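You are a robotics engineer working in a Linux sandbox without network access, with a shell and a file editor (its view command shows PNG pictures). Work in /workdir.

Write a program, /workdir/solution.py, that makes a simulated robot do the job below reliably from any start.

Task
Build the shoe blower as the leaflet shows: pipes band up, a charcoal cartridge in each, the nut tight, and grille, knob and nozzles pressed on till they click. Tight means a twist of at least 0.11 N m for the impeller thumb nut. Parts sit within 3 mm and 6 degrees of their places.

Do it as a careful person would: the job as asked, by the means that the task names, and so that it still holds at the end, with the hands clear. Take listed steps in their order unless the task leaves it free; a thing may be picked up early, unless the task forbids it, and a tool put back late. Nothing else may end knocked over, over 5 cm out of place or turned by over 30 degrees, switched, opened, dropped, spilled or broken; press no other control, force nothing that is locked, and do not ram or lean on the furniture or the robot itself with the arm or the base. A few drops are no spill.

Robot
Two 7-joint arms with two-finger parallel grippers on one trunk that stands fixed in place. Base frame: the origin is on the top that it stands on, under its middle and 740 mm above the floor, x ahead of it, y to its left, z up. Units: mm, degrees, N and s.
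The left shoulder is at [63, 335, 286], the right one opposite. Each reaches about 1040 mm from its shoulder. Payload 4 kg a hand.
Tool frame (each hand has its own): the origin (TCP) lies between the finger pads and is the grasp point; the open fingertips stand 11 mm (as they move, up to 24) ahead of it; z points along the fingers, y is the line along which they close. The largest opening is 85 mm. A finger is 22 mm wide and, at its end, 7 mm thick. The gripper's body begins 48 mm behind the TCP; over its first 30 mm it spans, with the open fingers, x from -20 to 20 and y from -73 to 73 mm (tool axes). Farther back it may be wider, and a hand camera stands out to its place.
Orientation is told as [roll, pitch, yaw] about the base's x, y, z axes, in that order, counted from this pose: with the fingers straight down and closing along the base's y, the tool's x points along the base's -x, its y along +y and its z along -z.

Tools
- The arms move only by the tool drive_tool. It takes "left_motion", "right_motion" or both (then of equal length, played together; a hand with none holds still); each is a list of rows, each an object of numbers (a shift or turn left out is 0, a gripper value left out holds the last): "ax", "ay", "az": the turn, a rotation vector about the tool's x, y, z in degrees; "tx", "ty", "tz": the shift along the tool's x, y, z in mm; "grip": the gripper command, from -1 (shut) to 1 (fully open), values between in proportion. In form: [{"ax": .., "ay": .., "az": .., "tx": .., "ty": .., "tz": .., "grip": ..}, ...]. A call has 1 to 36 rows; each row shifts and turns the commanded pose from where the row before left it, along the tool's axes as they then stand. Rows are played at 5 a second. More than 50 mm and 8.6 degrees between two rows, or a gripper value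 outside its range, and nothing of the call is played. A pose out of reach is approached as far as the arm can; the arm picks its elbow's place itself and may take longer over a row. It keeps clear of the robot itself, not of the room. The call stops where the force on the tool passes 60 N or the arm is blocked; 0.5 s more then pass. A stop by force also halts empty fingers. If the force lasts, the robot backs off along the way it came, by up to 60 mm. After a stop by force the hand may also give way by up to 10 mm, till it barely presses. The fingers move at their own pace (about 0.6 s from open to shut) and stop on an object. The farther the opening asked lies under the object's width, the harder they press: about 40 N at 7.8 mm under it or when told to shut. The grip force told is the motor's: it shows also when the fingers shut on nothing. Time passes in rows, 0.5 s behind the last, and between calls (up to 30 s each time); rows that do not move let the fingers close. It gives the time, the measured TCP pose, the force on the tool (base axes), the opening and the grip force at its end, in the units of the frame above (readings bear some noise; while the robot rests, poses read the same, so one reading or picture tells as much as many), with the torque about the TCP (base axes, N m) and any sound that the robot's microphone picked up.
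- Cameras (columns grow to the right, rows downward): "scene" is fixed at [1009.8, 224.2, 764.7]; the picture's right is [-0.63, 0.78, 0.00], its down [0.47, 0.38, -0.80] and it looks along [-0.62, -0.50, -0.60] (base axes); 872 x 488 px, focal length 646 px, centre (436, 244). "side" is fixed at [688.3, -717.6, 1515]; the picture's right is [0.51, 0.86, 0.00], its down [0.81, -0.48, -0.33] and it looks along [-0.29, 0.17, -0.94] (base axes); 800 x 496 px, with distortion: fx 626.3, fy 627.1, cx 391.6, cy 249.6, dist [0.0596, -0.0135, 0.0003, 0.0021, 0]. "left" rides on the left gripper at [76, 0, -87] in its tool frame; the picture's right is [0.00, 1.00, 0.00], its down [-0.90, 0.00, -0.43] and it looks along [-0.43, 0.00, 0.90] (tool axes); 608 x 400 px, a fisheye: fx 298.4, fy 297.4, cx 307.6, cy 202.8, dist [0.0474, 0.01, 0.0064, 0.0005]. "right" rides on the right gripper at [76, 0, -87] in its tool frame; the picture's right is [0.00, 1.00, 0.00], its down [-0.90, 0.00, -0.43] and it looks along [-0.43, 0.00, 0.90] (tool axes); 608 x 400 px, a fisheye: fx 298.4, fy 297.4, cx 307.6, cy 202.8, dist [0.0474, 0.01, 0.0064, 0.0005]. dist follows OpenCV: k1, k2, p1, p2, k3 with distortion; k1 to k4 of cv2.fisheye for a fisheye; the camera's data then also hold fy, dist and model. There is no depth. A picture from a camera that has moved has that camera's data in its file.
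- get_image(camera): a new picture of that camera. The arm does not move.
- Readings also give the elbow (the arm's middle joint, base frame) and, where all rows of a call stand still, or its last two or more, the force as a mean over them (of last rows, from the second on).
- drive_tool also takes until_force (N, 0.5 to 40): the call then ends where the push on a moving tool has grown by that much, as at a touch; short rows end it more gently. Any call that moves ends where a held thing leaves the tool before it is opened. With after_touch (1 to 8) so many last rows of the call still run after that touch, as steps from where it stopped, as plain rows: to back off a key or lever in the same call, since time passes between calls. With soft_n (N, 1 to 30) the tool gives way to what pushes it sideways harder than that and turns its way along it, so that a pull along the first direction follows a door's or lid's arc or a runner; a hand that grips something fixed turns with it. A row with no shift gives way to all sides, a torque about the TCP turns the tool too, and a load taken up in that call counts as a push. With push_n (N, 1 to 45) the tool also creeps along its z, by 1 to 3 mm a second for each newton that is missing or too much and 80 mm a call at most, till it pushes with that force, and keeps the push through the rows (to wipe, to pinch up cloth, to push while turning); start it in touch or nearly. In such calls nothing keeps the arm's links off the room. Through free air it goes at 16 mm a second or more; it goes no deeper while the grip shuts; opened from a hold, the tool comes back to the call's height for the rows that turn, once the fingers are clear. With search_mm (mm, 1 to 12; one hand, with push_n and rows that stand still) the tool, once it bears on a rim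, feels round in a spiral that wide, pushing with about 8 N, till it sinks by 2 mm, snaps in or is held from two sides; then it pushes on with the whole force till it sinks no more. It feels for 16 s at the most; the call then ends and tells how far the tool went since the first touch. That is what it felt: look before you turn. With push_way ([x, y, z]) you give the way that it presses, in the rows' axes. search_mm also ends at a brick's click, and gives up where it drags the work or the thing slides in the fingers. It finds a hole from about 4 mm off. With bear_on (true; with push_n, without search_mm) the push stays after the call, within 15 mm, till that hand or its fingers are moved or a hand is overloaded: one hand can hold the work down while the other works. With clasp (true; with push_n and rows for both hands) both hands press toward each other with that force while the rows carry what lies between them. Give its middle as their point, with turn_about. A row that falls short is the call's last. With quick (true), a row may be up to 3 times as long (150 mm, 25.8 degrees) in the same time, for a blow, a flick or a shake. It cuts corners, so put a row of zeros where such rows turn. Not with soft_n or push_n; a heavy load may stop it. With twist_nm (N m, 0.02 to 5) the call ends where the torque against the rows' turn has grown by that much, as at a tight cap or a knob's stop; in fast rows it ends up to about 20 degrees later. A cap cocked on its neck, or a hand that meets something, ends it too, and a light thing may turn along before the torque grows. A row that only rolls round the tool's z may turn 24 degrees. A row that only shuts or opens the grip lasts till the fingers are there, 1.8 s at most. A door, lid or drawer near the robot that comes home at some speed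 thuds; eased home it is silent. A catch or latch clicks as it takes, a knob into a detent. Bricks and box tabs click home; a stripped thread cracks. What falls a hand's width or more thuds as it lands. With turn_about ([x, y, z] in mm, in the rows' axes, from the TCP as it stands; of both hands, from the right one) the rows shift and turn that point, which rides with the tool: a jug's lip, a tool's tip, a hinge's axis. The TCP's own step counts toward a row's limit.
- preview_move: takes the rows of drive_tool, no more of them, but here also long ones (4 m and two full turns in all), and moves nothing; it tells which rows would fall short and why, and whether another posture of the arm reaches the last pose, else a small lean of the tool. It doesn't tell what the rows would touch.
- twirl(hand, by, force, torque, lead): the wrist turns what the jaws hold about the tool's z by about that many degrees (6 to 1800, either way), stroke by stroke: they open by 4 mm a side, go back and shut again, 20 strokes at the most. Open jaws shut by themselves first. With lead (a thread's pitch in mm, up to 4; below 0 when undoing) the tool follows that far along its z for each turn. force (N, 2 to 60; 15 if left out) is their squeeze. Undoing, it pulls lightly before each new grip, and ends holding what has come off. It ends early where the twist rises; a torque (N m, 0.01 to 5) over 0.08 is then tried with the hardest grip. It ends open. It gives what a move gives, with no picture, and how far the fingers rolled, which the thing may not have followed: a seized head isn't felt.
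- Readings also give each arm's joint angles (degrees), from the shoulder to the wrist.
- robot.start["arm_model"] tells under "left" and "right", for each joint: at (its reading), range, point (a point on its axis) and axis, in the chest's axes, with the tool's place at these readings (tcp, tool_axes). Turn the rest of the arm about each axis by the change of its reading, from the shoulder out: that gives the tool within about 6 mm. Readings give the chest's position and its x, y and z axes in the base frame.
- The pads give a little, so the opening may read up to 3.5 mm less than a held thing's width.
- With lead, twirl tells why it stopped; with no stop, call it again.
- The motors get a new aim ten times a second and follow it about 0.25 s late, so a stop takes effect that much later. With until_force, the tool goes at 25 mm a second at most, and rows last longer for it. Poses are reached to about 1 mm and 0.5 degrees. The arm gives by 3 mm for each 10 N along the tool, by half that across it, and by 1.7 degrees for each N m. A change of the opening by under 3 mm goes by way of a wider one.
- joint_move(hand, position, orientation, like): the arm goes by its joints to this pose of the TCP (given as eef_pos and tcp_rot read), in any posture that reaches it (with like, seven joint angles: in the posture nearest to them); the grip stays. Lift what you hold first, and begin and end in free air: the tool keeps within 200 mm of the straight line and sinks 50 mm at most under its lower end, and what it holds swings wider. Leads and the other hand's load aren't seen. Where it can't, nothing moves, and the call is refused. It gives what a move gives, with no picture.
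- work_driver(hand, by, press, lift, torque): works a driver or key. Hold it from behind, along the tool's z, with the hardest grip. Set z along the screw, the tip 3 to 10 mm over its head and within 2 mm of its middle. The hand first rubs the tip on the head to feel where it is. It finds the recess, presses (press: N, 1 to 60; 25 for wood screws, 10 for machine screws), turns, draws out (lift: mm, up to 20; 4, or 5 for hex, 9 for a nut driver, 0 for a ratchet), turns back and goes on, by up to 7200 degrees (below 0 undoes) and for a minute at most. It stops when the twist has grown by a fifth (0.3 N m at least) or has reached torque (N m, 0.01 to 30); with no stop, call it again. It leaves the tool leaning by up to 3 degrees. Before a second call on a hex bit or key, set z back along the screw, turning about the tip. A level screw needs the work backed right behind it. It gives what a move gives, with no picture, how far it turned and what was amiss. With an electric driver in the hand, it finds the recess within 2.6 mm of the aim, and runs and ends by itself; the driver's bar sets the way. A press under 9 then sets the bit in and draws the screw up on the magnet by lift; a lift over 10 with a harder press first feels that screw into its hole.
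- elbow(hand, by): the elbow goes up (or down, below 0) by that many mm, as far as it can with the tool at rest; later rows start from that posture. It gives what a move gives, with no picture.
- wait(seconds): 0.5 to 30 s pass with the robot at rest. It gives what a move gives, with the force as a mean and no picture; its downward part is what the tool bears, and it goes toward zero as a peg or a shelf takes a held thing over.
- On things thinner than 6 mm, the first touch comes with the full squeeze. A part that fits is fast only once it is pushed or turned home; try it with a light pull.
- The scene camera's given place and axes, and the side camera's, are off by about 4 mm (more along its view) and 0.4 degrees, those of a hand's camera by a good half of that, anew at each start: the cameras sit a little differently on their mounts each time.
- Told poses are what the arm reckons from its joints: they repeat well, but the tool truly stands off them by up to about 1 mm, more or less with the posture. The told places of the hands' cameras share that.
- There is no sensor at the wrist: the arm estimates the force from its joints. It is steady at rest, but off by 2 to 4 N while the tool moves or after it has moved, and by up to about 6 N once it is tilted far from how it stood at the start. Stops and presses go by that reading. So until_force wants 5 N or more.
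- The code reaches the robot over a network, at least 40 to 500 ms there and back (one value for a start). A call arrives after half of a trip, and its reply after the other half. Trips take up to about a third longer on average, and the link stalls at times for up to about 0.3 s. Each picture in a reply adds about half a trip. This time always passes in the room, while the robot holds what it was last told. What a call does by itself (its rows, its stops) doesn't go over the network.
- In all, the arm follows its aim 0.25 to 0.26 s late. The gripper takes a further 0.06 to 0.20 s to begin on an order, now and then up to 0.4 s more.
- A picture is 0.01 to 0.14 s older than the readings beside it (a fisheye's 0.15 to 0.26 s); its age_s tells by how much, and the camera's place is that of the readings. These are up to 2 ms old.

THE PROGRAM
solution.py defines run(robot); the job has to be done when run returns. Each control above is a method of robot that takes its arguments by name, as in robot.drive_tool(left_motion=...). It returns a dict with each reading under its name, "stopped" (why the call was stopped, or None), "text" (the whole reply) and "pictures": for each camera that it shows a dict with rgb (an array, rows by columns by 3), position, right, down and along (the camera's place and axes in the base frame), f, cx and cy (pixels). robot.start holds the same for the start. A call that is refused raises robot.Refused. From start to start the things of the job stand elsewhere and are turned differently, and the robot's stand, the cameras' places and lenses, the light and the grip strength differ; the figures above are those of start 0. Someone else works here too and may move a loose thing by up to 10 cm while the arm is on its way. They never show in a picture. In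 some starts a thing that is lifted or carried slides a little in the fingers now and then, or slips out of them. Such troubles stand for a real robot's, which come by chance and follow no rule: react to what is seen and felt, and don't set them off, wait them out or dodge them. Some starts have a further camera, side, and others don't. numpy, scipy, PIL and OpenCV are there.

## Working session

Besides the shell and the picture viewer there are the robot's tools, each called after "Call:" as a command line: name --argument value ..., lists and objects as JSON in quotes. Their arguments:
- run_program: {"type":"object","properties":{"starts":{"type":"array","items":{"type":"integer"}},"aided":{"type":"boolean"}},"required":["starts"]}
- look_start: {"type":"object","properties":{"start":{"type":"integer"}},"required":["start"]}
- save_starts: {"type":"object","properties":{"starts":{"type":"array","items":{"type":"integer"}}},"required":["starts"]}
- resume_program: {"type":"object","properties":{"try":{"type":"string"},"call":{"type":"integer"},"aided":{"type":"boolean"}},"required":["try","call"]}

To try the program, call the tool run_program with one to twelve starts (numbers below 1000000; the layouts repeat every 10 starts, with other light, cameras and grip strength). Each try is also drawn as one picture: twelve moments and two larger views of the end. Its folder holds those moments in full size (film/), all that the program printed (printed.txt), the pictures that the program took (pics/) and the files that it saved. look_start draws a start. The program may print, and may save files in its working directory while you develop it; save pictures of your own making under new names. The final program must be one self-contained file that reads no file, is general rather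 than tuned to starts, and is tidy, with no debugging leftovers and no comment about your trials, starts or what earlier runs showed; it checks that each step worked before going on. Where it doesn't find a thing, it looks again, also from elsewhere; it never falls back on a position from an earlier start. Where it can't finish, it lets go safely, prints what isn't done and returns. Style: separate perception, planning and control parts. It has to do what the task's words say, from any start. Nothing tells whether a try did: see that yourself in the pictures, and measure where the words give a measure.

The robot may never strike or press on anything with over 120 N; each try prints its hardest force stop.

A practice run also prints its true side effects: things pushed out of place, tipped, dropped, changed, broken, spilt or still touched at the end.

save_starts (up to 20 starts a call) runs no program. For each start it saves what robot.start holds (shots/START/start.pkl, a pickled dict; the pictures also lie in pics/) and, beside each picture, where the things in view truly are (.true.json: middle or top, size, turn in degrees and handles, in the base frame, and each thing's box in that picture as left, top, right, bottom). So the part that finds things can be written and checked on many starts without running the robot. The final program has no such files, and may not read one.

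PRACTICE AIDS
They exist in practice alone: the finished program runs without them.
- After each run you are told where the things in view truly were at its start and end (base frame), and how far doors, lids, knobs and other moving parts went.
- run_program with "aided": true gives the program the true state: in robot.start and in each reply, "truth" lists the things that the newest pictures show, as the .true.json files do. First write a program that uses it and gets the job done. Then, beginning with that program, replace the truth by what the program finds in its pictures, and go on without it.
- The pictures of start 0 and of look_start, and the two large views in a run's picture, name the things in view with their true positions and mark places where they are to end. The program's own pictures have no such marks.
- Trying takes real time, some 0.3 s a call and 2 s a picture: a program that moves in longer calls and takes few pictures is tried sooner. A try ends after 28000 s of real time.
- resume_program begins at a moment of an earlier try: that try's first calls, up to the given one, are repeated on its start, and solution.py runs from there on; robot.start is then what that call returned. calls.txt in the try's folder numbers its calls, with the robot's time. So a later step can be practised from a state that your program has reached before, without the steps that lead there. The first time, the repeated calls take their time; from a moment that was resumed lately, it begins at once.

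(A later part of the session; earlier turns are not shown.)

```bash
cd /workdir; cat src/50_job.py
```

```text
# ------------------------------------------------------------------ The job

TOUCH = 9.0                      # the push that counts as a touch
PRESSES = (15.0, 22.0, 30.0)     # the pushes that are tried in turn on a part that has to click
NUT_PINCH = 17.0                 # an opening at which the fingers slip on the nut before they can strip it
NUT_TIGHT, NUT_FIRM = 0.15, 0.22  # the twist that the nut has to hold, and the one that it is then given


class BaseMoved(Trouble):
    """The base is no longer where it was."""


class Missing(Trouble):
    """A thing was looked for everywhere in vain."""


class Builder:
    """Carries out the leaflet's steps with the right arm and its camera."""

    def __init__(self, robot):
        self.robot, self.arm, self.bench = robot, Arm(robot, "right"), Bench()
        self.reach, self.mount, self.wood = self.arm.reach, np.zeros(6), None
        self.hold = None     # the part in the fingers
        self.lost = None     # what is known of this step's part, once it has fallen
        self.tight = False

    # Looking

    def look(self):
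        if self.hold and not self.arm.holds(self.hold.opening):
            raise Dropped("it slipped out of the fingers")
        view = View(self.robot.get_image(camera="right")["pictures"]["right"], self.mount, self.wood)
        view.hide_hand(self.arm.at, self.arm.axes, self.arm.read("opening"))
        if self.wood is None:
            self.wood = view.wood = wood_tone([view])
        if self.hold:
            self.hold.track(view)
        else:
            self.bench.space.note(view)
        return view

    @property
    def safe_height(self):
        part = self.hold or self.lost
        return travel_height(self.bench, part and part.kind)

    def look_from(self, pose):
        self.arm.travel(pose, self.safe_height, None if self.hold else OPEN)
        return self.look()

    def lookouts(self, near=None):
        """Poses to look at the table from, first from both sides of a given place."""
        poses = [self.reach.pose(*place) for place in LOOKOUTS]
        if near is not None:
            distance = np.clip(gap(near, self.reach.shoulder), 220, 580)
            poses[:0] = [self.reach.pose(distance, self.reach.outward(near), 270, roll) for roll in (0, 130)]
        return list(filter(self.reach.allows, (pose.raised(self.safe_height) for pose in poses)))

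    def find_base(self):
        for pose in self.lookouts(self.bench.base and self.bench.base.at):
            view = self.look_from(pose)
            found = measure_base(view, search_base(view), self.bench.mounted, rough=True)
            if found.support > 0.6 and found.seen > 0.55:
                self.bench.base = found.as_base
                return
        raise Missing("the base was not found")

    def check_base(self, view, spot, glance=False):
        """Makes sure that the base has stayed, and takes over its new fit; of a glance only a good one."""
        found = measure_base(view, self.bench.base, self.bench.mounted)
        if glance and found.seen < 0.2:
            return
        if found.support < 0.5 or gap(found.as_base.place(spot), self.bench.base.place(spot)) > 8:
            raise BaseMoved("the base has been moved")
        if found.support > 0.8 or not glance:
            self.bench.base = found.as_base

    def calibrate(self):
        """Finds the base, and from views of it from four sides how the camera sits on its mount."""
        self.find_base()
        middle = self.bench.base.at
        distance, outward = np.clip(gap(middle, self.reach.shoulder), 150, 560), self.reach.outward(middle)
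        poses = [self.reach.pose(distance, outward, 200, roll) for roll in (-135, -45, 45, 135)]
        views = [self.look_from(self.reach.lifted(pose)) for pose in poses]
        found = measure_mount(views, self.bench.base)
        if found.support < 0.8:
            raise Trouble("the base was not seen clearly")
        self.bench.base, self.mount, self.wood = found.as_base, found.mount, wood_tone(views)

    def survey(self, kinds, near=None):
        """Looks around until enough parts of these kinds are known."""
        for pose in self.lookouts(near):
            if all(self.bench.lacks(kind) <= 0 for kind in kinds):
                return
            self.bench.note(self.look_from(pose))

    # Picking up

    def choose(self, kind, spot):
        """Chooses one of the parts of this kind that stand ready and looks at it from above; None if there is none."""
        near = self.arm.at
        for _ in range(8):
            if not self.bench.known(kind):
                self.survey([kind], near)
            if not self.bench.known(kind):
                break
            part, grasp = plan_grasp(self.reach, self.bench, self.bench.known(kind), spot)
            near = part.at
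            for seen in self.bench.note(self.look_from(grasp.raised(near[2] + kind.height + 80))):
                if seen.kind is kind and gap(seen.at, near) < 15:
                    return seen
            self.bench.forget(kind, near)
        return None

    def seize(self, kind, grasp):
        """Lowers the open fingers to this grasp and closes them on a part."""
        if self.arm.shift(grasp.at - self.arm.at, step=5, force=TOUCH):
            raise Trouble(f"the fingers met something beside the {kind.name}")
        self.arm.clasp(kind.width if kind.squash else 0)
        if not self.arm.holds(kind.width) or self.arm.read("opening") > kind.width + 4:
            raise Trouble(f"the fingers missed the {kind.name}")

    def pick_up(self, part, spot):
        """Takes an upright part, after a look at it from close by."""
        kind, (_, grasp) = part.kind, plan_grasp(self.reach, self.bench, [part], spot)
        overhead = gap(grasp.at, self.arm.at) < 25 and np.abs(grasp.axes - self.arm.axes).max() < 0.2
        self.arm.travel(grasp.raised(part.at[2] + kind.height + 36), 0 if overhead else self.safe_height,
                        loose_opening(kind))
        found = measure_part(self.look(), kind, part.at, 4.5)
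        self.bench.forget(kind, part.at)
        if found.support < 0.45:
            raise Trouble(f"the {kind.name} is not where it was seen")
        foot, grasp = point(found.at, part.at[2]), grasp.shifted(point(found.at - part.at, 0))
        if gap(grasp.at, self.arm.at) > 0.8:
            self.arm.shift(point(grasp.at - self.arm.at, 0))
        self.seize(kind, grasp)
        self.hold = Hold(kind, self.look(), foot, turn("z", self.arm.pose.heading), self.arm.read("opening"))
        self.bench.taken.append(Part(kind, foot))
        self.arm.clicked = False
        self.arm.shift(55 * UP, step=10)
        self.look()

    def fetch(self, kind, spot):
        part = None if self.lost else self.choose(kind, spot)
        if part is None:
            self.lost = self.lost or Stray(kind, self.arm.at)
            part = self.retrieve()
        self.pick_up(part, spot)

    def release(self):
        kind, self.hold = self.hold.kind, None
        self.arm.grip(loose_opening(kind))
        self.arm.shift((kind.height - kind.tips + 25) * UP, step=20)

    def put_back(self):
        """Stands the held part where it came from."""
        hold, heading = self.hold, self.reach.outward(self.hold.origin)
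        self.look_from(carrying_pose(hold, self.arm.pose, hold.origin + 55 * UP, heading))
        self.arm.shift(point(hold.origin - hold.foot, 0))
        self.arm.shift((hold.origin[2] - hold.foot[2] - 1) * UP, step=5, force=TOUCH)
        self.release()
        if not self.lost:
            self.bench.loose.append(Part(hold.kind, hold.origin))

    # Getting a fallen part back

    def guesses(self):
        """Where the lost part may lie: where it was last, and then what looks like it from the lookouts."""
        kind, tried = self.lost.kind, []
        yield self.lost
        for pose in self.lookouts(self.lost.middle):
            places = spot_strays(self.look_from(pose), kind, self.bench.base, self.bench.columns + POLE)
            for middle in places[:2]:
                if all(gap(middle, other) > 15 for other in tried):
                    tried.append(middle)
                    yield Stray(kind, middle)

    def find_lost(self):
        """Examines one guess after the other from two sides, until one proves to be the lost part."""
        for guess in self.guesses():
            distance = np.clip(gap(guess.middle, self.reach.shoulder), 215, 580)
            z = self.safe_height if guess.middle[2] > DECK_Z else travel_height(self.bench)
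            views = [self.look_from(self.reach.pose(distance, self.reach.outward(guess.middle), z, roll))
                     for roll in (-55, 55)]
            stray = measure_stray(views, guess)
            if stray and not self.bench.has(stray.middle):
                for view in views:
                    self.bench.note(view)
                self.bench.loose = [part for part in self.bench.loose if not stray.covers(part.at)]
                return stray
        raise Missing(f"no {self.lost.kind.name} was found")

    def first_in_reach(self, ways, poses_of):
        """The first of these ways whose poses the arm would get through."""
        for way in ways[:60]:
            first, *others = stops = poses_of(way)
            poses = self.reach.route(self.arm.pose, first, self.safe_height)
            if self.arm.reaches(poses + [pose for leg in zip(stops, others) for pose in self.reach.way(*leg)]):
                return way
        raise Missing(f"the fallen {self.lost.kind.name} cannot be stood up")

    def set_down(self, kind, pose, height):
        """Carries what the fingers hold to this pose by way of a height, sets it down by touch and lets go."""
        self.arm.travel(pose.shifted(15 * UP), height)
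        self.arm.shift(pose.at - 2 * UP - self.arm.at, step=2, force=TOUCH)
        self.arm.grip(loose_opening(kind))
        self.arm.shift(6 * UP)

    def stand_up(self, stray):
        """Carries a fallen part to a clear place on the table and turns it upright there."""
        kind = stray.kind
        grasp, grip = self.first_in_reach(plan_lifts(self.reach, self.bench, stray), lambda way: way[:1])
        self.arm.travel(grasp.shifted(50 * UP), self.safe_height, loose_opening(kind))
        place, poses = self.first_in_reach(plan_standing(self.reach, self.bench, kind, grip), lambda way: way[1][:3])
        self.seize(kind, grasp)
        self.set_down(kind, poses[0], self.safe_height)
        self.lost = Stray(kind, point(place, kind.height / 2))
        for grasp, turned in zip(poses[1::2], poses[2::2]):
            self.arm.move(grasp.shifted(6 * UP))
            self.seize(kind, grasp)
            self.set_down(kind, turned, kind.size + 50)
        self.arm.shift((kind.height + 20) * UP, step=20)

    def retrieve(self):
        """Finds the lost part and sees to it that it stands upright on the table or the rack."""
        for _ in range(5):
            stray = self.lost = self.find_lost()
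            for floor in (0, stray.kind.foot):
                if stray.tilt < 5 and abs(stray.floor - floor) < 4:
                    return Part(stray.kind, point(stray.middle, floor))
            self.stand_up(stray)
        raise Trouble(f"the {self.lost.kind.name} does not stay upright")

    # Putting in place

    def mouth_in(self, view, spot, guess):
        """Where the mouth for the held part stands. That of a pipe is measured on the pipe itself."""
        kind = self.hold.kind
        if kind not in (CARTRIDGE, NOZZLE):
            return self.bench.base.place(spot, kind.mouth)
        if kind is NOZZLE:
            view.hide_part(CARTRIDGE, point(guess, CARTRIDGE.seat + CARTRIDGE.sunk), np.eye(3))
        found = measure_part(view, PIPE, point(guess, PIPE.seat), 3, sunk=90)
        return point(found.at if found.support > 0.65 else guess, kind.mouth)

    def hover(self, spot):
        """Brings the held part high over its spot; returns where the mouth is."""
        hold, kind = self.hold, self.hold.kind
        if abs(hold.tilt) > 4 and kind is not PIPE:
            raise Trouble(f"the {kind.name} has tilted in the fingers")
        _, pose = best_pose(self.reach, self.bench, kind, self.bench.base.place(spot, kind.seat),
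                            self.arm.pose.lean - hold.tilt)
        if pose is None:
            raise Trouble(f"the {kind.name} does not reach its place as it is held")
        foot = self.bench.base.place(spot, kind.mouth + 55) - 15 * toward(pose.heading)
        view = self.look_from(carrying_pose(hold, self.arm.pose, foot, pose.heading))
        self.check_base(view, spot)
        return self.mouth_in(view, spot, self.bench.base.place(spot))

    def line_up(self, spot, mouth):
        """Stands the held part upright just over the mouth; returns where that is, as seen from there."""
        hold = self.hold
        for corrections in range(4):
            goal = mouth + (13 if hold.kind is NOZZLE else 7) * UP
            if abs(hold.tilt) > 4 and hold.kind is not PIPE:
                raise Trouble(f"the {hold.kind.name} has tilted in the fingers")
            if abs(hold.tilt) > 1.2:
                self.arm.move(carrying_pose(hold, self.arm.pose, goal, self.arm.pose.heading))
            elif gap(goal, hold.foot) > 0.3 + 0.2 * corrections or abs(goal[2] - hold.foot[2]) > 3:
                self.arm.shift(goal - hold.foot, step=15)
            else:
                break
            view = self.look()
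            self.check_base(view, spot, glance=True)
            mouth = self.mouth_in(view, spot, mouth)
        return mouth

    def lower(self, force):
        """Lowers the held part until it pushes with this force; returns how far it still is from home."""
        kind = self.hold.kind
        self.arm.shift((kind.seat - (0 if kind.squash else 10) - self.hold.foot[2]) * UP, step=2, force=force)
        view = self.look()
        left = self.hold.foot[2] - kind.seat
        if left < (-8.5 if kind is NUT else -6):
            raise BaseMoved(f"the {kind.name} met nothing")
        if kind is NUT and left < -3:
            self.check_base(view, FAN, glance=True)
            self.lost = Stray(NUT, self.hold.origin, -UP)
            raise Trouble("the nut slides past the thread, so it is upside down")
        return left

    def push_home(self):
        """Tries the held part where it is; tells whether it went home, with a click if it has one."""
        left = self.lower(self.hold.kind.touch)
        if not self.hold.kind.clicks:
            return left < 2.2
        for force in PRESSES:
            if left < 7 and not self.arm.clicked:
                left = self.lower(force)
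        return self.arm.clicked

    def insert(self, spot):
        """Lines the held part up and feels for the mouth with light touches until it is home."""
        hold = self.hold
        for _ in range(2):
            aim = Aim(self.line_up(spot, self.hover(spot)))
            for _ in range(14):
                if self.push_home():
                    return
                aim.missed(hold.foot)
                self.arm.shift((hold.kind.mouth + 3 - hold.foot[2]) * UP)
                self.look()
                if abs(hold.tilt) > 1.2:
                    break
                self.arm.shift(point(aim.best - hold.foot, 0))
        raise Trouble(f"the {hold.kind.name} does not go in")

    def shows(self, view, kind, spot, z, within=3.0):
        """Whether a view shows a part of this kind on its spot, with its foot at this height."""
        due = self.bench.base.place(spot, z)
        found = measure_part(view, kind, due, 4.5, kind.sunk)
        return found.support > 0.45 and gap(found.at, due) < within

    def in_place(self, kind, spot):
        """Looks from two sides whether a part sits in its place."""
        for roll in (0, 100):
            foot = self.bench.base.place(spot, kind.seat)
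            pose = Pose(foot + (kind.height + 55) * UP, self.reach.outward(foot) + roll)
            view = self.look_from(self.reach.lifted(pose.raised(self.safe_height)))
            self.check_base(view, spot)
            if self.shows(view, kind, spot, kind.seat):
                return True
        return False

    def mount_part(self, kind, spot):
        if (kind, spot) not in self.bench.done:
            if not self.hold:
                self.fetch(kind, spot)
            self.insert(spot)
            self.bench.done.append((kind, spot))
            self.release()
            if self.shows(self.look(), kind, spot, kind.seat):
                return
        if not self.in_place(kind, spot):
            self.bench.done.pop()
            self.lost = Stray(kind, self.bench.base.place(spot, kind.mouth))
            raise Trouble(f"the {kind.name} is not in its place")

    def run_down(self, stroke):
        """Turns the nut stroke by stroke; tells whether it came to hold against the twist."""
        arc = stroke[0].heading - stroke[-1].heading
        for turns in np.arange(arc, 360 * (NUT_TURNS + 3), arc) / 360:
            if gap(stroke[0].at, self.arm.at) > 1.2:
                self.arm.move(stroke[0])
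            self.arm.grip(NUT_PINCH)
            if not self.arm.holds(2 * NUT.radius):
                raise BaseMoved("the fingers missed the nut")
            self.arm.follow(stroke[1:], start=stroke[0])
            self.arm.grip(loose_opening(NUT))
            if turns < NUT_TURNS:
                self.arm.follow(stroke[-2::-1], start=stroke[-1])
            elif self.arm.twist(NUT_TIGHT):
                self.arm.twist(NUT_FIRM)
                return True
            else:
                self.arm.follow(self.reach.way(self.arm.pose, stroke[-1]) + stroke[-2::-1], loose_opening(NUT))
        return False

    def tighten(self):
        """Screws the nut, which rests on the shaft, down tight."""
        stroke = plan_stroke(self.reach, self.bench.base.place(FAN, NUT_HOME))
        over = stroke[len(stroke) // 2].shifted(45 * UP)
        if gap(over.at, self.arm.at) > 10:
            self.look_from(over)
        self.arm.move(over, loose_opening(NUT))
        self.check_base(self.look(), FAN)
        stroke = plan_stroke(self.reach, self.bench.base.place(FAN, NUT_HOME))
        self.arm.move(stroke[0].shifted(20 * UP))
        if self.arm.shift(stroke[0].at - self.arm.at, step=4, force=TOUCH):
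            raise Trouble("the fingers met something beside the nut")
        held = self.run_down(stroke)
        self.arm.shift(35 * UP)
        view = self.look()
        self.check_base(view, FAN)
        self.tight = held and self.shows(view, NUT, FAN, NUT_HOME, within=2.0)
        if not self.tight:
            raise Trouble("the nut is not tight")

    # Dealing with troubles

    def back_out(self):
        """Takes the hand out of the work, empty."""
        if self.hold:
            self.put_back()
        else:
            self.arm.grip(min(self.arm.read("opening") + 10, OPEN))
            self.arm.shift(30 * UP)

    def unstick(self):
        """Takes the arm up and into an easy posture."""
        pose = self.lookouts()[0]
        with suppress(Stuck):
            if not self.hold:
                self.back_out()
            self.arm.shift(max(pose.at[2] - self.arm.at[2], 0) * UP, step=30)
        self.arm.reset(pose)

    def note_loss(self):
        """Notes that the part has left the fingers. Over its spot it may have gone in, which is checked next."""
        hold, self.hold = self.hold, None
        if hold or self.lost:
            self.lost = Stray((hold or self.lost).kind, self.arm.at)
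        if hold and (self.arm.clicked or not hold.kind.clicks):
            step = STEPS[len(self.bench.done)]
            if gap(self.arm.at, self.bench.base.place(step[1])) < 25:
                self.bench.done.append(step)

    def attempt(self, action):
        """Carries out an action; after a trouble it puts that right and begins the action again."""
        remedy = None
        for tries_left in range(9, -1, -1):
            try:
                if remedy:
                    remedy()
                return action()
            except Trouble as trouble:
                if isinstance(trouble, Dropped):
                    self.note_loss()
                if isinstance(trouble, Missing) or not tries_left:
                    raise
                remedy = {BaseMoved: self.look_for_base, Stuck: self.unstick}.get(type(trouble), self.back_out)

    def look_for_base(self):
        if not self.hold:
            self.back_out()
        self.find_base()

    def park_left_arm(self):
        idle = Arm(self.robot, "left")
        aside = idle.reach.pose(340, 45, 400, 60)
        try:
            idle.travel(aside, 0)
        except Stuck:
            idle.reset(aside)

    def build(self):
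        self.park_left_arm()
        self.attempt(self.calibrate)
        self.attempt(partial(self.survey, KINDS))
        for kind, spot in STEPS:
            self.attempt(partial(self.mount_part, kind, spot))
            self.lost = None
            if kind is NUT:
                self.attempt(self.tighten)

    def leave(self):
        """Lets go of what the hand holds and takes it clear of the work."""
        with suppress(Trouble):
            if self.hold:
                self.put_back()
        with suppress(Trouble):
            self.arm.grip(min(self.arm.read("opening") + 14, OPEN))
            self.arm.travel(self.lookouts()[0], self.safe_height, OPEN)

    def left_undone(self):
        steps = [f"fit the {kind.name}" for kind, _ in STEPS[len(self.bench.done):]]
        return steps if self.tight else ["tighten the nut"] + steps


def run(robot):
    builder = Builder(robot)
    try:
        builder.build()
    except (Trouble, robot.Refused) as trouble:
        print(f"Stopped: {trouble}. Not done: {', '.join(builder.left_undone())}.")
    builder.leave()
```

```bash
cd /workdir; cat src/00_head.py src/10_kit.py src/25_strays.py src/28_bench.py
```

```text
"""Builds the shoe blower in the leaflet's order.

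Units are mm, degrees, N and s; places are in the robot's base frame.
The file has five parts: the kit, perception, planning, control and the job.
"""
from contextlib import suppress
from dataclasses import dataclass, field, replace
from functools import cache, cached_property, partial
from itertools import combinations, product
from operator import itemgetter

import cv2
import numpy as np
from scipy.spatial.transform import Rotation


class Trouble(Exception):
    """A step that did not work out."""


def turn(axis, degrees):
    return Rotation.from_euler(axis, degrees, degrees=True).as_matrix()


def wrap(degrees):
    return (degrees + 180.0) % 360.0 - 180.0


def bearing(vector):
    return np.degrees(np.arctan2(vector[1], vector[0]))


def toward(degrees):
    angle = np.radians(degrees)
    return np.stack([np.cos(angle), np.sin(angle), np.zeros_like(angle)], -1)


def point(xy, z):
    return np.array([xy[0], xy[1], z], float)


def gap(a, b):
    """Level distance between two places."""
    return float(np.hypot(a[0] - b[0], a[1] - b[1]))


def outside(*excesses):
    """Distance from a box, given by how far a point exceeds it along each of its axes; below 0 inside."""
    return np.sqrt(sum(np.maximum(excess, 0) ** 2 for excess in excesses)) + np.minimum(np.max(excesses, axis=0), 0)


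def ranked(rated):
    """Of pairs of a merit and a thing, the things from the best on."""
    return [thing for _, thing in sorted(rated, key=itemgetter(0), reverse=True)]


UP = np.array([0.0, 0.0, 1.0])


# ------------------------------------------------------------------ The kit

# How the picture changes across an edge.
ANY, BRIGHTER, DARKER, REDDER, GREENER = 0, 1, -1, 2, -2


@dataclass(frozen=True)
class Kind:
    """A kind of part. All of them are round and stand on their foot."""
    name: str
    colour: str
    profile: tuple       # its outer shape from the foot up, as radius and height
    face: tuple          # radii at which its top shows its colour
    tips: float          # height of the fingertips over its foot when it is gripped
    mouth: float         # height of its foot where it first meets its mate
    seat: float          # height of its foot when it is home
    rims: tuple = ()     # edges on its top: radius, depth, and the step from inside to outside
    sole: tuple = ()     # the same for its underside
    bands: tuple = ()    # edges on its wall: height, and the step from above to below
    foot: float = 0.0    # height of its foot where it is laid out
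    sunk: float = 0.0    # how much of it its mate hides
    squash: float = 0.0  # how much narrower the fingers may make it
    clicks: bool = False
    alike: bool = False  # whether its two ends look the same
    touch: float = 9.0   # the push with which it is tried on its mate

    @cached_property
    def radius(self):
        return max(radius for radius, _ in self.profile)

    @cached_property
    def height(self):
        return self.profile[-1][1]

    @cached_property
    def size(self):
        """How far it reaches from its middle."""
        return np.hypot(self.radius, self.height / 2)

    @cached_property
    def width(self):
        """The opening at which the fingers hold it."""
        return 2 * self.radius - self.squash

    @cached_property
    def shoulder(self):
        """Height at which its upright wall ends."""
        return max(z for radius, z in self.profile if radius > self.radius - 1.5)

    def rest(self, tilt):
        """How high its middle is over what it rests on, at this tilt."""
        angle = np.radians(tilt)
        return max(radius * abs(np.sin(angle)) + (self.height / 2 - z) * np.cos(angle) for radius, z in self.profile)


def drum(radius, height, lower_bevel, upper_bevel):
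    return ((radius - lower_bevel, 0), (radius, lower_bevel),
            (radius, height - upper_bevel), (radius - upper_bevel, height))


def dome(radius, bottom, top):
    return tuple((radius * np.cos(angle), bottom + (top - bottom) * np.sin(angle))
                 for angle in np.linspace(0, 1.5, 16))


IMPELLER = Kind("impeller", "red", drum(22.8, 18, 0.1, 0.1), face=(5, 14, 21), tips=5, mouth=90, seat=61,
                rims=((19.3, 0, ANY), (6.85, 0, ANY), (3.25, 0, BRIGHTER)), sole=((3.25, 0, BRIGHTER),))
NUT = Kind("nut", "pale", drum(10.9, 12, 0.3, 0.55), face=(6, 8), tips=3, mouth=90, seat=85,
           rims=((3.05, 0, BRIGHTER),), sole=((3.05, 0, BRIGHTER),), alike=True)
COWL = Kind("cowl", "dark", drum(28.9, 46, 1.2, 0.4), face=(22, 26.5), tips=25, mouth=91, seat=58,
            rims=((20.6, 4, ANY),), sole=((24.8, 0, ANY),), sunk=7)
PAD = Kind("filter pad", "yellow", drum(24.45, 14, 0.45, 0.9), face=(6, 14, 21), tips=5.8, mouth=104, seat=99.5,
           sunk=4, squash=15, alike=True)
GRILLE = Kind("grille", "teal", drum(28.75, 14, 0.1, 0.2), face=(5, 13, 20, 26.5), tips=3, mouth=114, seat=104,
              rims=((25.35, 0, BRIGHTER), (21.4, 0, DARKER), (18.15, 0, BRIGHTER), (14.4, 0, DARKER),
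                    (11.2, 0, BRIGHTER)),
              sole=((25.35, 0, BRIGHTER), (18.15, 11, BRIGHTER), (14.4, 11, DARKER), (11.2, 11, BRIGHTER)),
              clicks=True)
KNOB = Kind("knob", "dark", drum(14.9, 18, 0.55, 1.4), face=(4, 9, 12.5), tips=2.5, mouth=74, seat=60,
            sole=((3.1, 0, BRIGHTER),), clicks=True, touch=13.0)
PIPE = Kind("pipe", "grey", drum(15.95, 130, 1.4, 0.1), face=(14.2,), tips=96, mouth=78, seat=58,
            rims=((12.35, 0, BRIGHTER),), sole=((12.35, 0, BRIGHTER),), bands=((104.2, REDDER), (112.1, GREENER)),
            foot=10, sunk=20)
CARTRIDGE = Kind("cartridge", "dark", drum(11.7, 40, 1.5, 0.8), face=(4, 9), tips=28, mouth=188, seat=162,
                 bands=((6.85, BRIGHTER), (33.35, DARKER), (38.6, BRIGHTER)), sunk=26, alike=True)
NOZZLE = Kind("nozzle", "teal", ((20.5, 0), *dome(20, 27.4, 46)), face=(6, 12, 17), tips=6, mouth=193, seat=178,
              sole=((16.2, 0, BRIGHTER),), clicks=True)
KINDS = (IMPELLER, NUT, COWL, PAD, GRILLE, KNOB, PIPE, CARTRIDGE, NOZZLE)

# The base in its own frame: x along the row of sockets, y toward them.
DECK_Z, DECK_HALF = 58.0, np.array([155.0, 83.0])
FAN, TIMER = (-45.0, -38.0), (85.0, -38.0)
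SOCKETS = [(x, 47.8) for x in (-117.0, -39.0, 39.0, 117.0)]
RING_RADIUS, RING_Z, SHAFT_Z = 33.3, 64.3, 90.0
SOCKET_BORE, SOCKET_RADIUS, SOCKET_Z = 16.2, 21.0, 78.1

# The leaflet's steps: which part goes where on the base.
STEPS = ([(kind, FAN) for kind in (IMPELLER, NUT, COWL, PAD, GRILLE)] + [(KNOB, TIMER)]
         + [(kind, socket) for kind in (PIPE, CARTRIDGE, NOZZLE) for socket in SOCKETS])
NUT_HOME, NUT_TURNS = 79.0, 6


@dataclass(eq=False)
class Part:
    kind: Kind
    at: np.ndarray       # middle of its foot
    score: float = 1.0

    @property
    def column(self):
        """The upright cylinder that it fills: x, y, radius, bottom, top."""
        return (*self.at[:2], self.kind.radius, self.at[2], self.at[2] + self.kind.height)


@dataclass(frozen=True)
class Stray:
    """A part that has fallen and lies anyhow."""
    kind: Kind
    middle: np.ndarray
    axis: np.ndarray = field(default_factory=UP.copy)     # from its foot to its top

    @property
    def tilt(self):
        return np.degrees(np.arccos(np.clip(self.axis[2], -1, 1)))

    @property
    def floor(self):
        """Height of its lowest point."""
        return self.middle[2] - self.kind.rest(self.tilt)

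    def covers(self, at):
        """Whether this place lies within it, as seen from above."""
        ends = self.middle + np.outer((-0.5, 0.5), self.kind.height * self.axis)
        return min(gap(at, on_axis) for on_axis in np.linspace(*ends, 20)) < self.kind.radius + 5


@dataclass(frozen=True)
class Base:
    at: np.ndarray
    yaw: float

    def place(self, xy, z=0.0):
        return self.at + turn("z", self.yaw) @ point(xy, z)

    def distance(self, points):
        """How far these points are from its body, which is taken as wide as its skirt."""
        own = (points - self.at) @ turn("z", self.yaw)
        return outside(*np.moveaxis(np.abs(own) - (*DECK_HALF, DECK_Z), -1, 0))


def tip_ahead(opening):
    """How far the fingertips stand ahead of the TCP."""
    return 24.3 - 13.3 * (opening / 85.0) ** 2.5


def gripper_shapes(opening):
    """Convex shapes that enclose the gripper, by their corners in the tool frame."""
    half, tip = opening / 2, tip_ahead(opening)
    finger = [(11, half, tip), (11, half + 7, tip), (14, half + 21, tip - 28), (14, half, tip - 55)]
    links = [(20, half, tip - 38), (20, half + 42, tip - 38), (20, 75, -65), (20, half, -65)]
    palm = [(20, 0, -47), (20, 75, -47), (40, 75, -75), (40, 0, -75)]
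    return [np.array([(face * x, side * y, z) for x, y, z in shape for face in (-1, 1)])
            for shape in (finger, links, palm) for side in (-1, 1)]


def attitudes(kind, tilts):
    """Pairs of a tilt and the bearing that the top has tilted toward, close enough for a part of this kind."""
    count = max(20, kind.height / 2.5)
    return [(tilt, direction) for tilt in tilts for direction in
            np.linspace(0, 360, max(round(count * np.sin(np.radians(tilt))), 1), endpoint=False)]


def tilted_outline(kind, tilt, eye):
    """The outline of a part that has tilted toward x, about its middle."""
    axes, half = turn("y", tilt), kind.height / 2 * UP
    edges = part_outline(kind, eye @ axes + half)
    edges[:, :3] -= half
    edges[:, :9] = (edges[:, :9].reshape(-1, 3) @ axes.T).reshape(-1, 9)
    return edges


@cache
def skin(kind):
    """Points all over a part, from its middle, and their normals, each as long as its patch is large."""
    radii, heights = np.array([(0, 0), *kind.profile, (0, kind.height)]).T
    length = np.r_[0, np.cumsum(np.hypot(np.diff(radii), np.diff(heights)))]
    marks = np.linspace(0, length[-1], 25)
    r, z = (np.interp(marks, length, values)[:, None, None] for values in (radii, heights - kind.height / 2))
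    points = r[1::2] * circle(12) + z[1::2] * UP
    normals = r[1::2] * (np.diff(z[::2], axis=0) * circle(12) - np.diff(r[::2], axis=0) * UP)
    return points.reshape(-1, 3), normals.reshape(-1, 3)


def likeness(view, kind, middles, tilt, direction):
    """How well a patch of the kind's colour, and no more of it, matches a part at each of these middles."""
    points, normals = (values @ (turn("z", direction) @ turn("y", tilt)).T for values in skin(kind))
    shown = np.maximum((view.at - middles) @ normals.T, 0)
    inner, outer = (np.nan_to_num(view.read(view.colours[kind.colour], middles[:, None] + scale * points), nan=0.3)
                    for scale in (0.95, 1.41))
    return 2 * (shown * (inner - outer)).sum(1) / shown.sum(1)


def fit_stray(views, kind, middle, tilt, direction, rise):
    """Fits a part of about this pose to its edges; rise tells how far it may be off in height."""
    outline, steps = partial(tilted_outline, kind, tilt), np.linspace(-6, 6, 9)
    middle, axes = strongest(views[0], outline, middle, turn("z", direction), (steps, steps, [0]))
    spread = (5, 5, rise, 0, 6 * (tilt % 90 > 0), 10 * (tilt % 180 > 0))
    found = fit(views, outline, middle, axes, spread, (6.0, 4.0, 2.5, 1.5))
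    count = found.seen * sum(len(outline((view.at - found.at) @ found.axes)) for view in views)
    return Stray(kind, found.at, found.axes @ turn("y", tilt)[:, 2]), found.support, count


def spot_strays(view, kind, base, columns):
    """Places apart from the columns at which a view may show a fallen part of this kind, the likeliest first."""
    pixels = 3.0 * np.argwhere((view.free * view.colours[kind.colour])[::3, ::3] > 0.5)[:, ::-1]
    x, y, radius, _, top = np.array(columns, float).T
    poses = []
    for tilt, floor in product((0, 90), (0, DECK_Z)):
        middles = view.lift(pixels, floor + kind.rest(tilt))
        taken = (np.hypot(middles[:, :1] - x, middles[:, 1:2] - y) < radius) & (middles[:, 2:] < top)
        on_deck = base.distance(middles * (1, 1, 0)) < 0
        on_wood = share(view.read(view.colours["wood"], middles[:, None] + 1.4 * kind.size * circle(16))) > 0.35
        close = np.linalg.norm(middles - view.at, axis=1) < 1.6 * view.at[2]
        middles = middles[(on_deck if floor else on_wood & ~on_deck) & close & ~taken.any(1)]
        for attitude in attitudes(kind, [tilt]):
            scores = likeness(view, kind, middles, *attitude)
            poses += [(score, middle, *attitude) for score, middle in zip(scores, middles) if score > 0.55]
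    poses.sort(key=itemgetter(0), reverse=True)
    rated = []
    while poses and len(rated) < 8:
        score, middle, *_ = poses[0]
        alike = {pose[2:]: pose[1] for pose in reversed(poses) if gap(pose[1], middle) < kind.size}
        poses = [pose for pose in poses if gap(pose[1], middle) >= kind.size]
        stray, support, _ = max((fit_stray([view], kind, at, *attitude, 0.2) for attitude, at in alike.items()),
                                key=itemgetter(1))
        rated.append((score * support, stray.middle))
    return ranked(entry for entry in rated if entry[0] > 0.3)


def measure_stray(views, guess):
    """Fits a part that lies anyhow near a guess to views from two sides; None if they do not show one."""
    kind = guess.kind
    lying = product(attitudes(kind, range(18, 180, 18)), (0, DECK_Z))
    standing = product(attitudes(kind, (0, 180)), (DECK_Z, *range(0, 200, 5)))
    poses = []
    for (tilt, direction), floor in (*lying, *standing):
        middle = point(guess.middle, floor + kind.rest(tilt))
        for step in (10, 5, 2.5, 1.2):
            middles = middle + step * np.vstack([np.zeros(3), circle(8)])
            scores = np.mean([likeness(view, kind, middles, tilt, direction) for view in views], axis=0)
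            middle = middles[scores.argmax()]
        poses.append((scores.max(), middle, tilt, direction, floor))
    least, rated = max(0.7 * max(score for score, *_ in poses), 0.25), []
    for score, middle, tilt, direction, floor in (pose for pose in poses if pose[0] > least):
        propped = tilt % 90 > 0 or floor not in (0, DECK_Z)
        stray, support, count = fit_stray(views, kind, middle, tilt, direction, 1.5 if propped else 0.2)
        merit = (support - 0.4 - propped * (0.05 if kind is NOZZLE else 0.2)) * count + 2 * stray.axis @ guess.axis
        rated.append((merit, stray, support))
    _, stray, support = max(rated, key=itemgetter(0), default=(0, None, 0))
    if support < 0.48:
        return None
    return replace(stray, axis=-stray.axis) if kind.alike and stray.axis @ guess.axis < 0 else stray


class Space:
    """The room over the table, in cells. A cell is known to be free once wood has been seen through it."""
    CELL, CORNER, SHAPE = 20.0, np.array([-300, -1100, 0]), np.array([65, 80, 15])

    def __init__(self):
        self.free = np.zeros(self.SHAPE, bool)

    def note(self, view):
        middles = self.CORNER + self.CELL * (np.moveaxis(np.indices(self.SHAPE), 0, -1) + 0.5)
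        self.free |= view.read(cv2.erode(view.colours["wood"], np.ones((7, 7))), middles) > 0.8

    def doubt(self, points):
        """The share of these points that are not known to be free."""
        cells = np.clip((points - self.CORNER) // self.CELL, 0, self.SHAPE - 1).astype(int)
        return 1 - self.free[tuple(cells.T)].mean()


@dataclass
class Bench:
    """What is known of the things on the table."""
    base: Base = None
    loose: list = field(default_factory=list)
    taken: list = field(default_factory=list)     # the parts that were picked up, as they stood
    done: list = field(default_factory=list)      # the steps that are done
    space: Space = field(default_factory=Space)

    @property
    def mounted(self):
        """Columns of the mounted parts, in the base's own frame."""
        return [Part(kind, point(spot, NUT_HOME if kind is NUT else kind.seat)).column for kind, spot in self.done]

    @property
    def fixtures(self):
        """Columns of all that stands on the base."""
        own = self.mounted + [(*xy, SOCKET_RADIUS, DECK_Z, SOCKET_Z) for xy in SOCKETS]
        own += [(*FAN, RING_RADIUS, DECK_Z, RING_Z), (*FAN, 3, DECK_Z, SHAFT_Z), (*TIMER, 3, DECK_Z, KNOB.mouth)]
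        return [(*self.base.place((x, y))[:2], *rest) for x, y, *rest in own]

    @property
    def columns(self):
        pegs = [(*part.at[:2], 11, 0, 55) for part in self.taken if part.at[2] > 0]
        return self.fixtures + pegs + [part.column for part in self.loose]

    @property
    def tallest(self):
        return max([PIPE.foot + PIPE.height] + [top for *_, top in self.mounted])

    def known(self, kind):
        return [part for part in self.loose if part.kind is kind]

    def lacks(self, kind):
        """How many more parts of this kind the remaining steps need than are known."""
        return sum(step[0] is kind and step not in self.done for step in STEPS) - len(self.known(kind))

    def has(self, at):
        """Whether this point lies within a part that is known."""
        columns = self.fixtures[:len(self.mounted)] + [part.column for part in self.loose]
        return any(gap(column, at) < column[2] and at[2] < column[4] for column in columns)

    def forget(self, kind, at):
        self.loose = [part for part in self.loose if part.kind is not kind or gap(part.at, at) > kind.radius]

    def note(self, view):
        """Brings the loose parts up to date with a view, and returns those that it shows."""
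        self.loose = [part for part in self.loose
                      if share(view.read(view.colours["wood"], top_face(part.kind, part.at[None])))[0] < 0.6]
        seen = find_parts(view, self.base, self.fixtures)
        for new in seen:
            for old in self.loose:
                if gap(old.at, new.at) < 0.8 * (old.kind.radius + new.kind.radius):
                    if old.kind is new.kind:
                        old.score, new.score = 0, min(old.score + new.score, 2)
                    else:
                        old.score, new.score = old.score - new.score, new.score - old.score
            self.loose = [part for part in self.loose + [new] if part.score > 0]
        return seen
```

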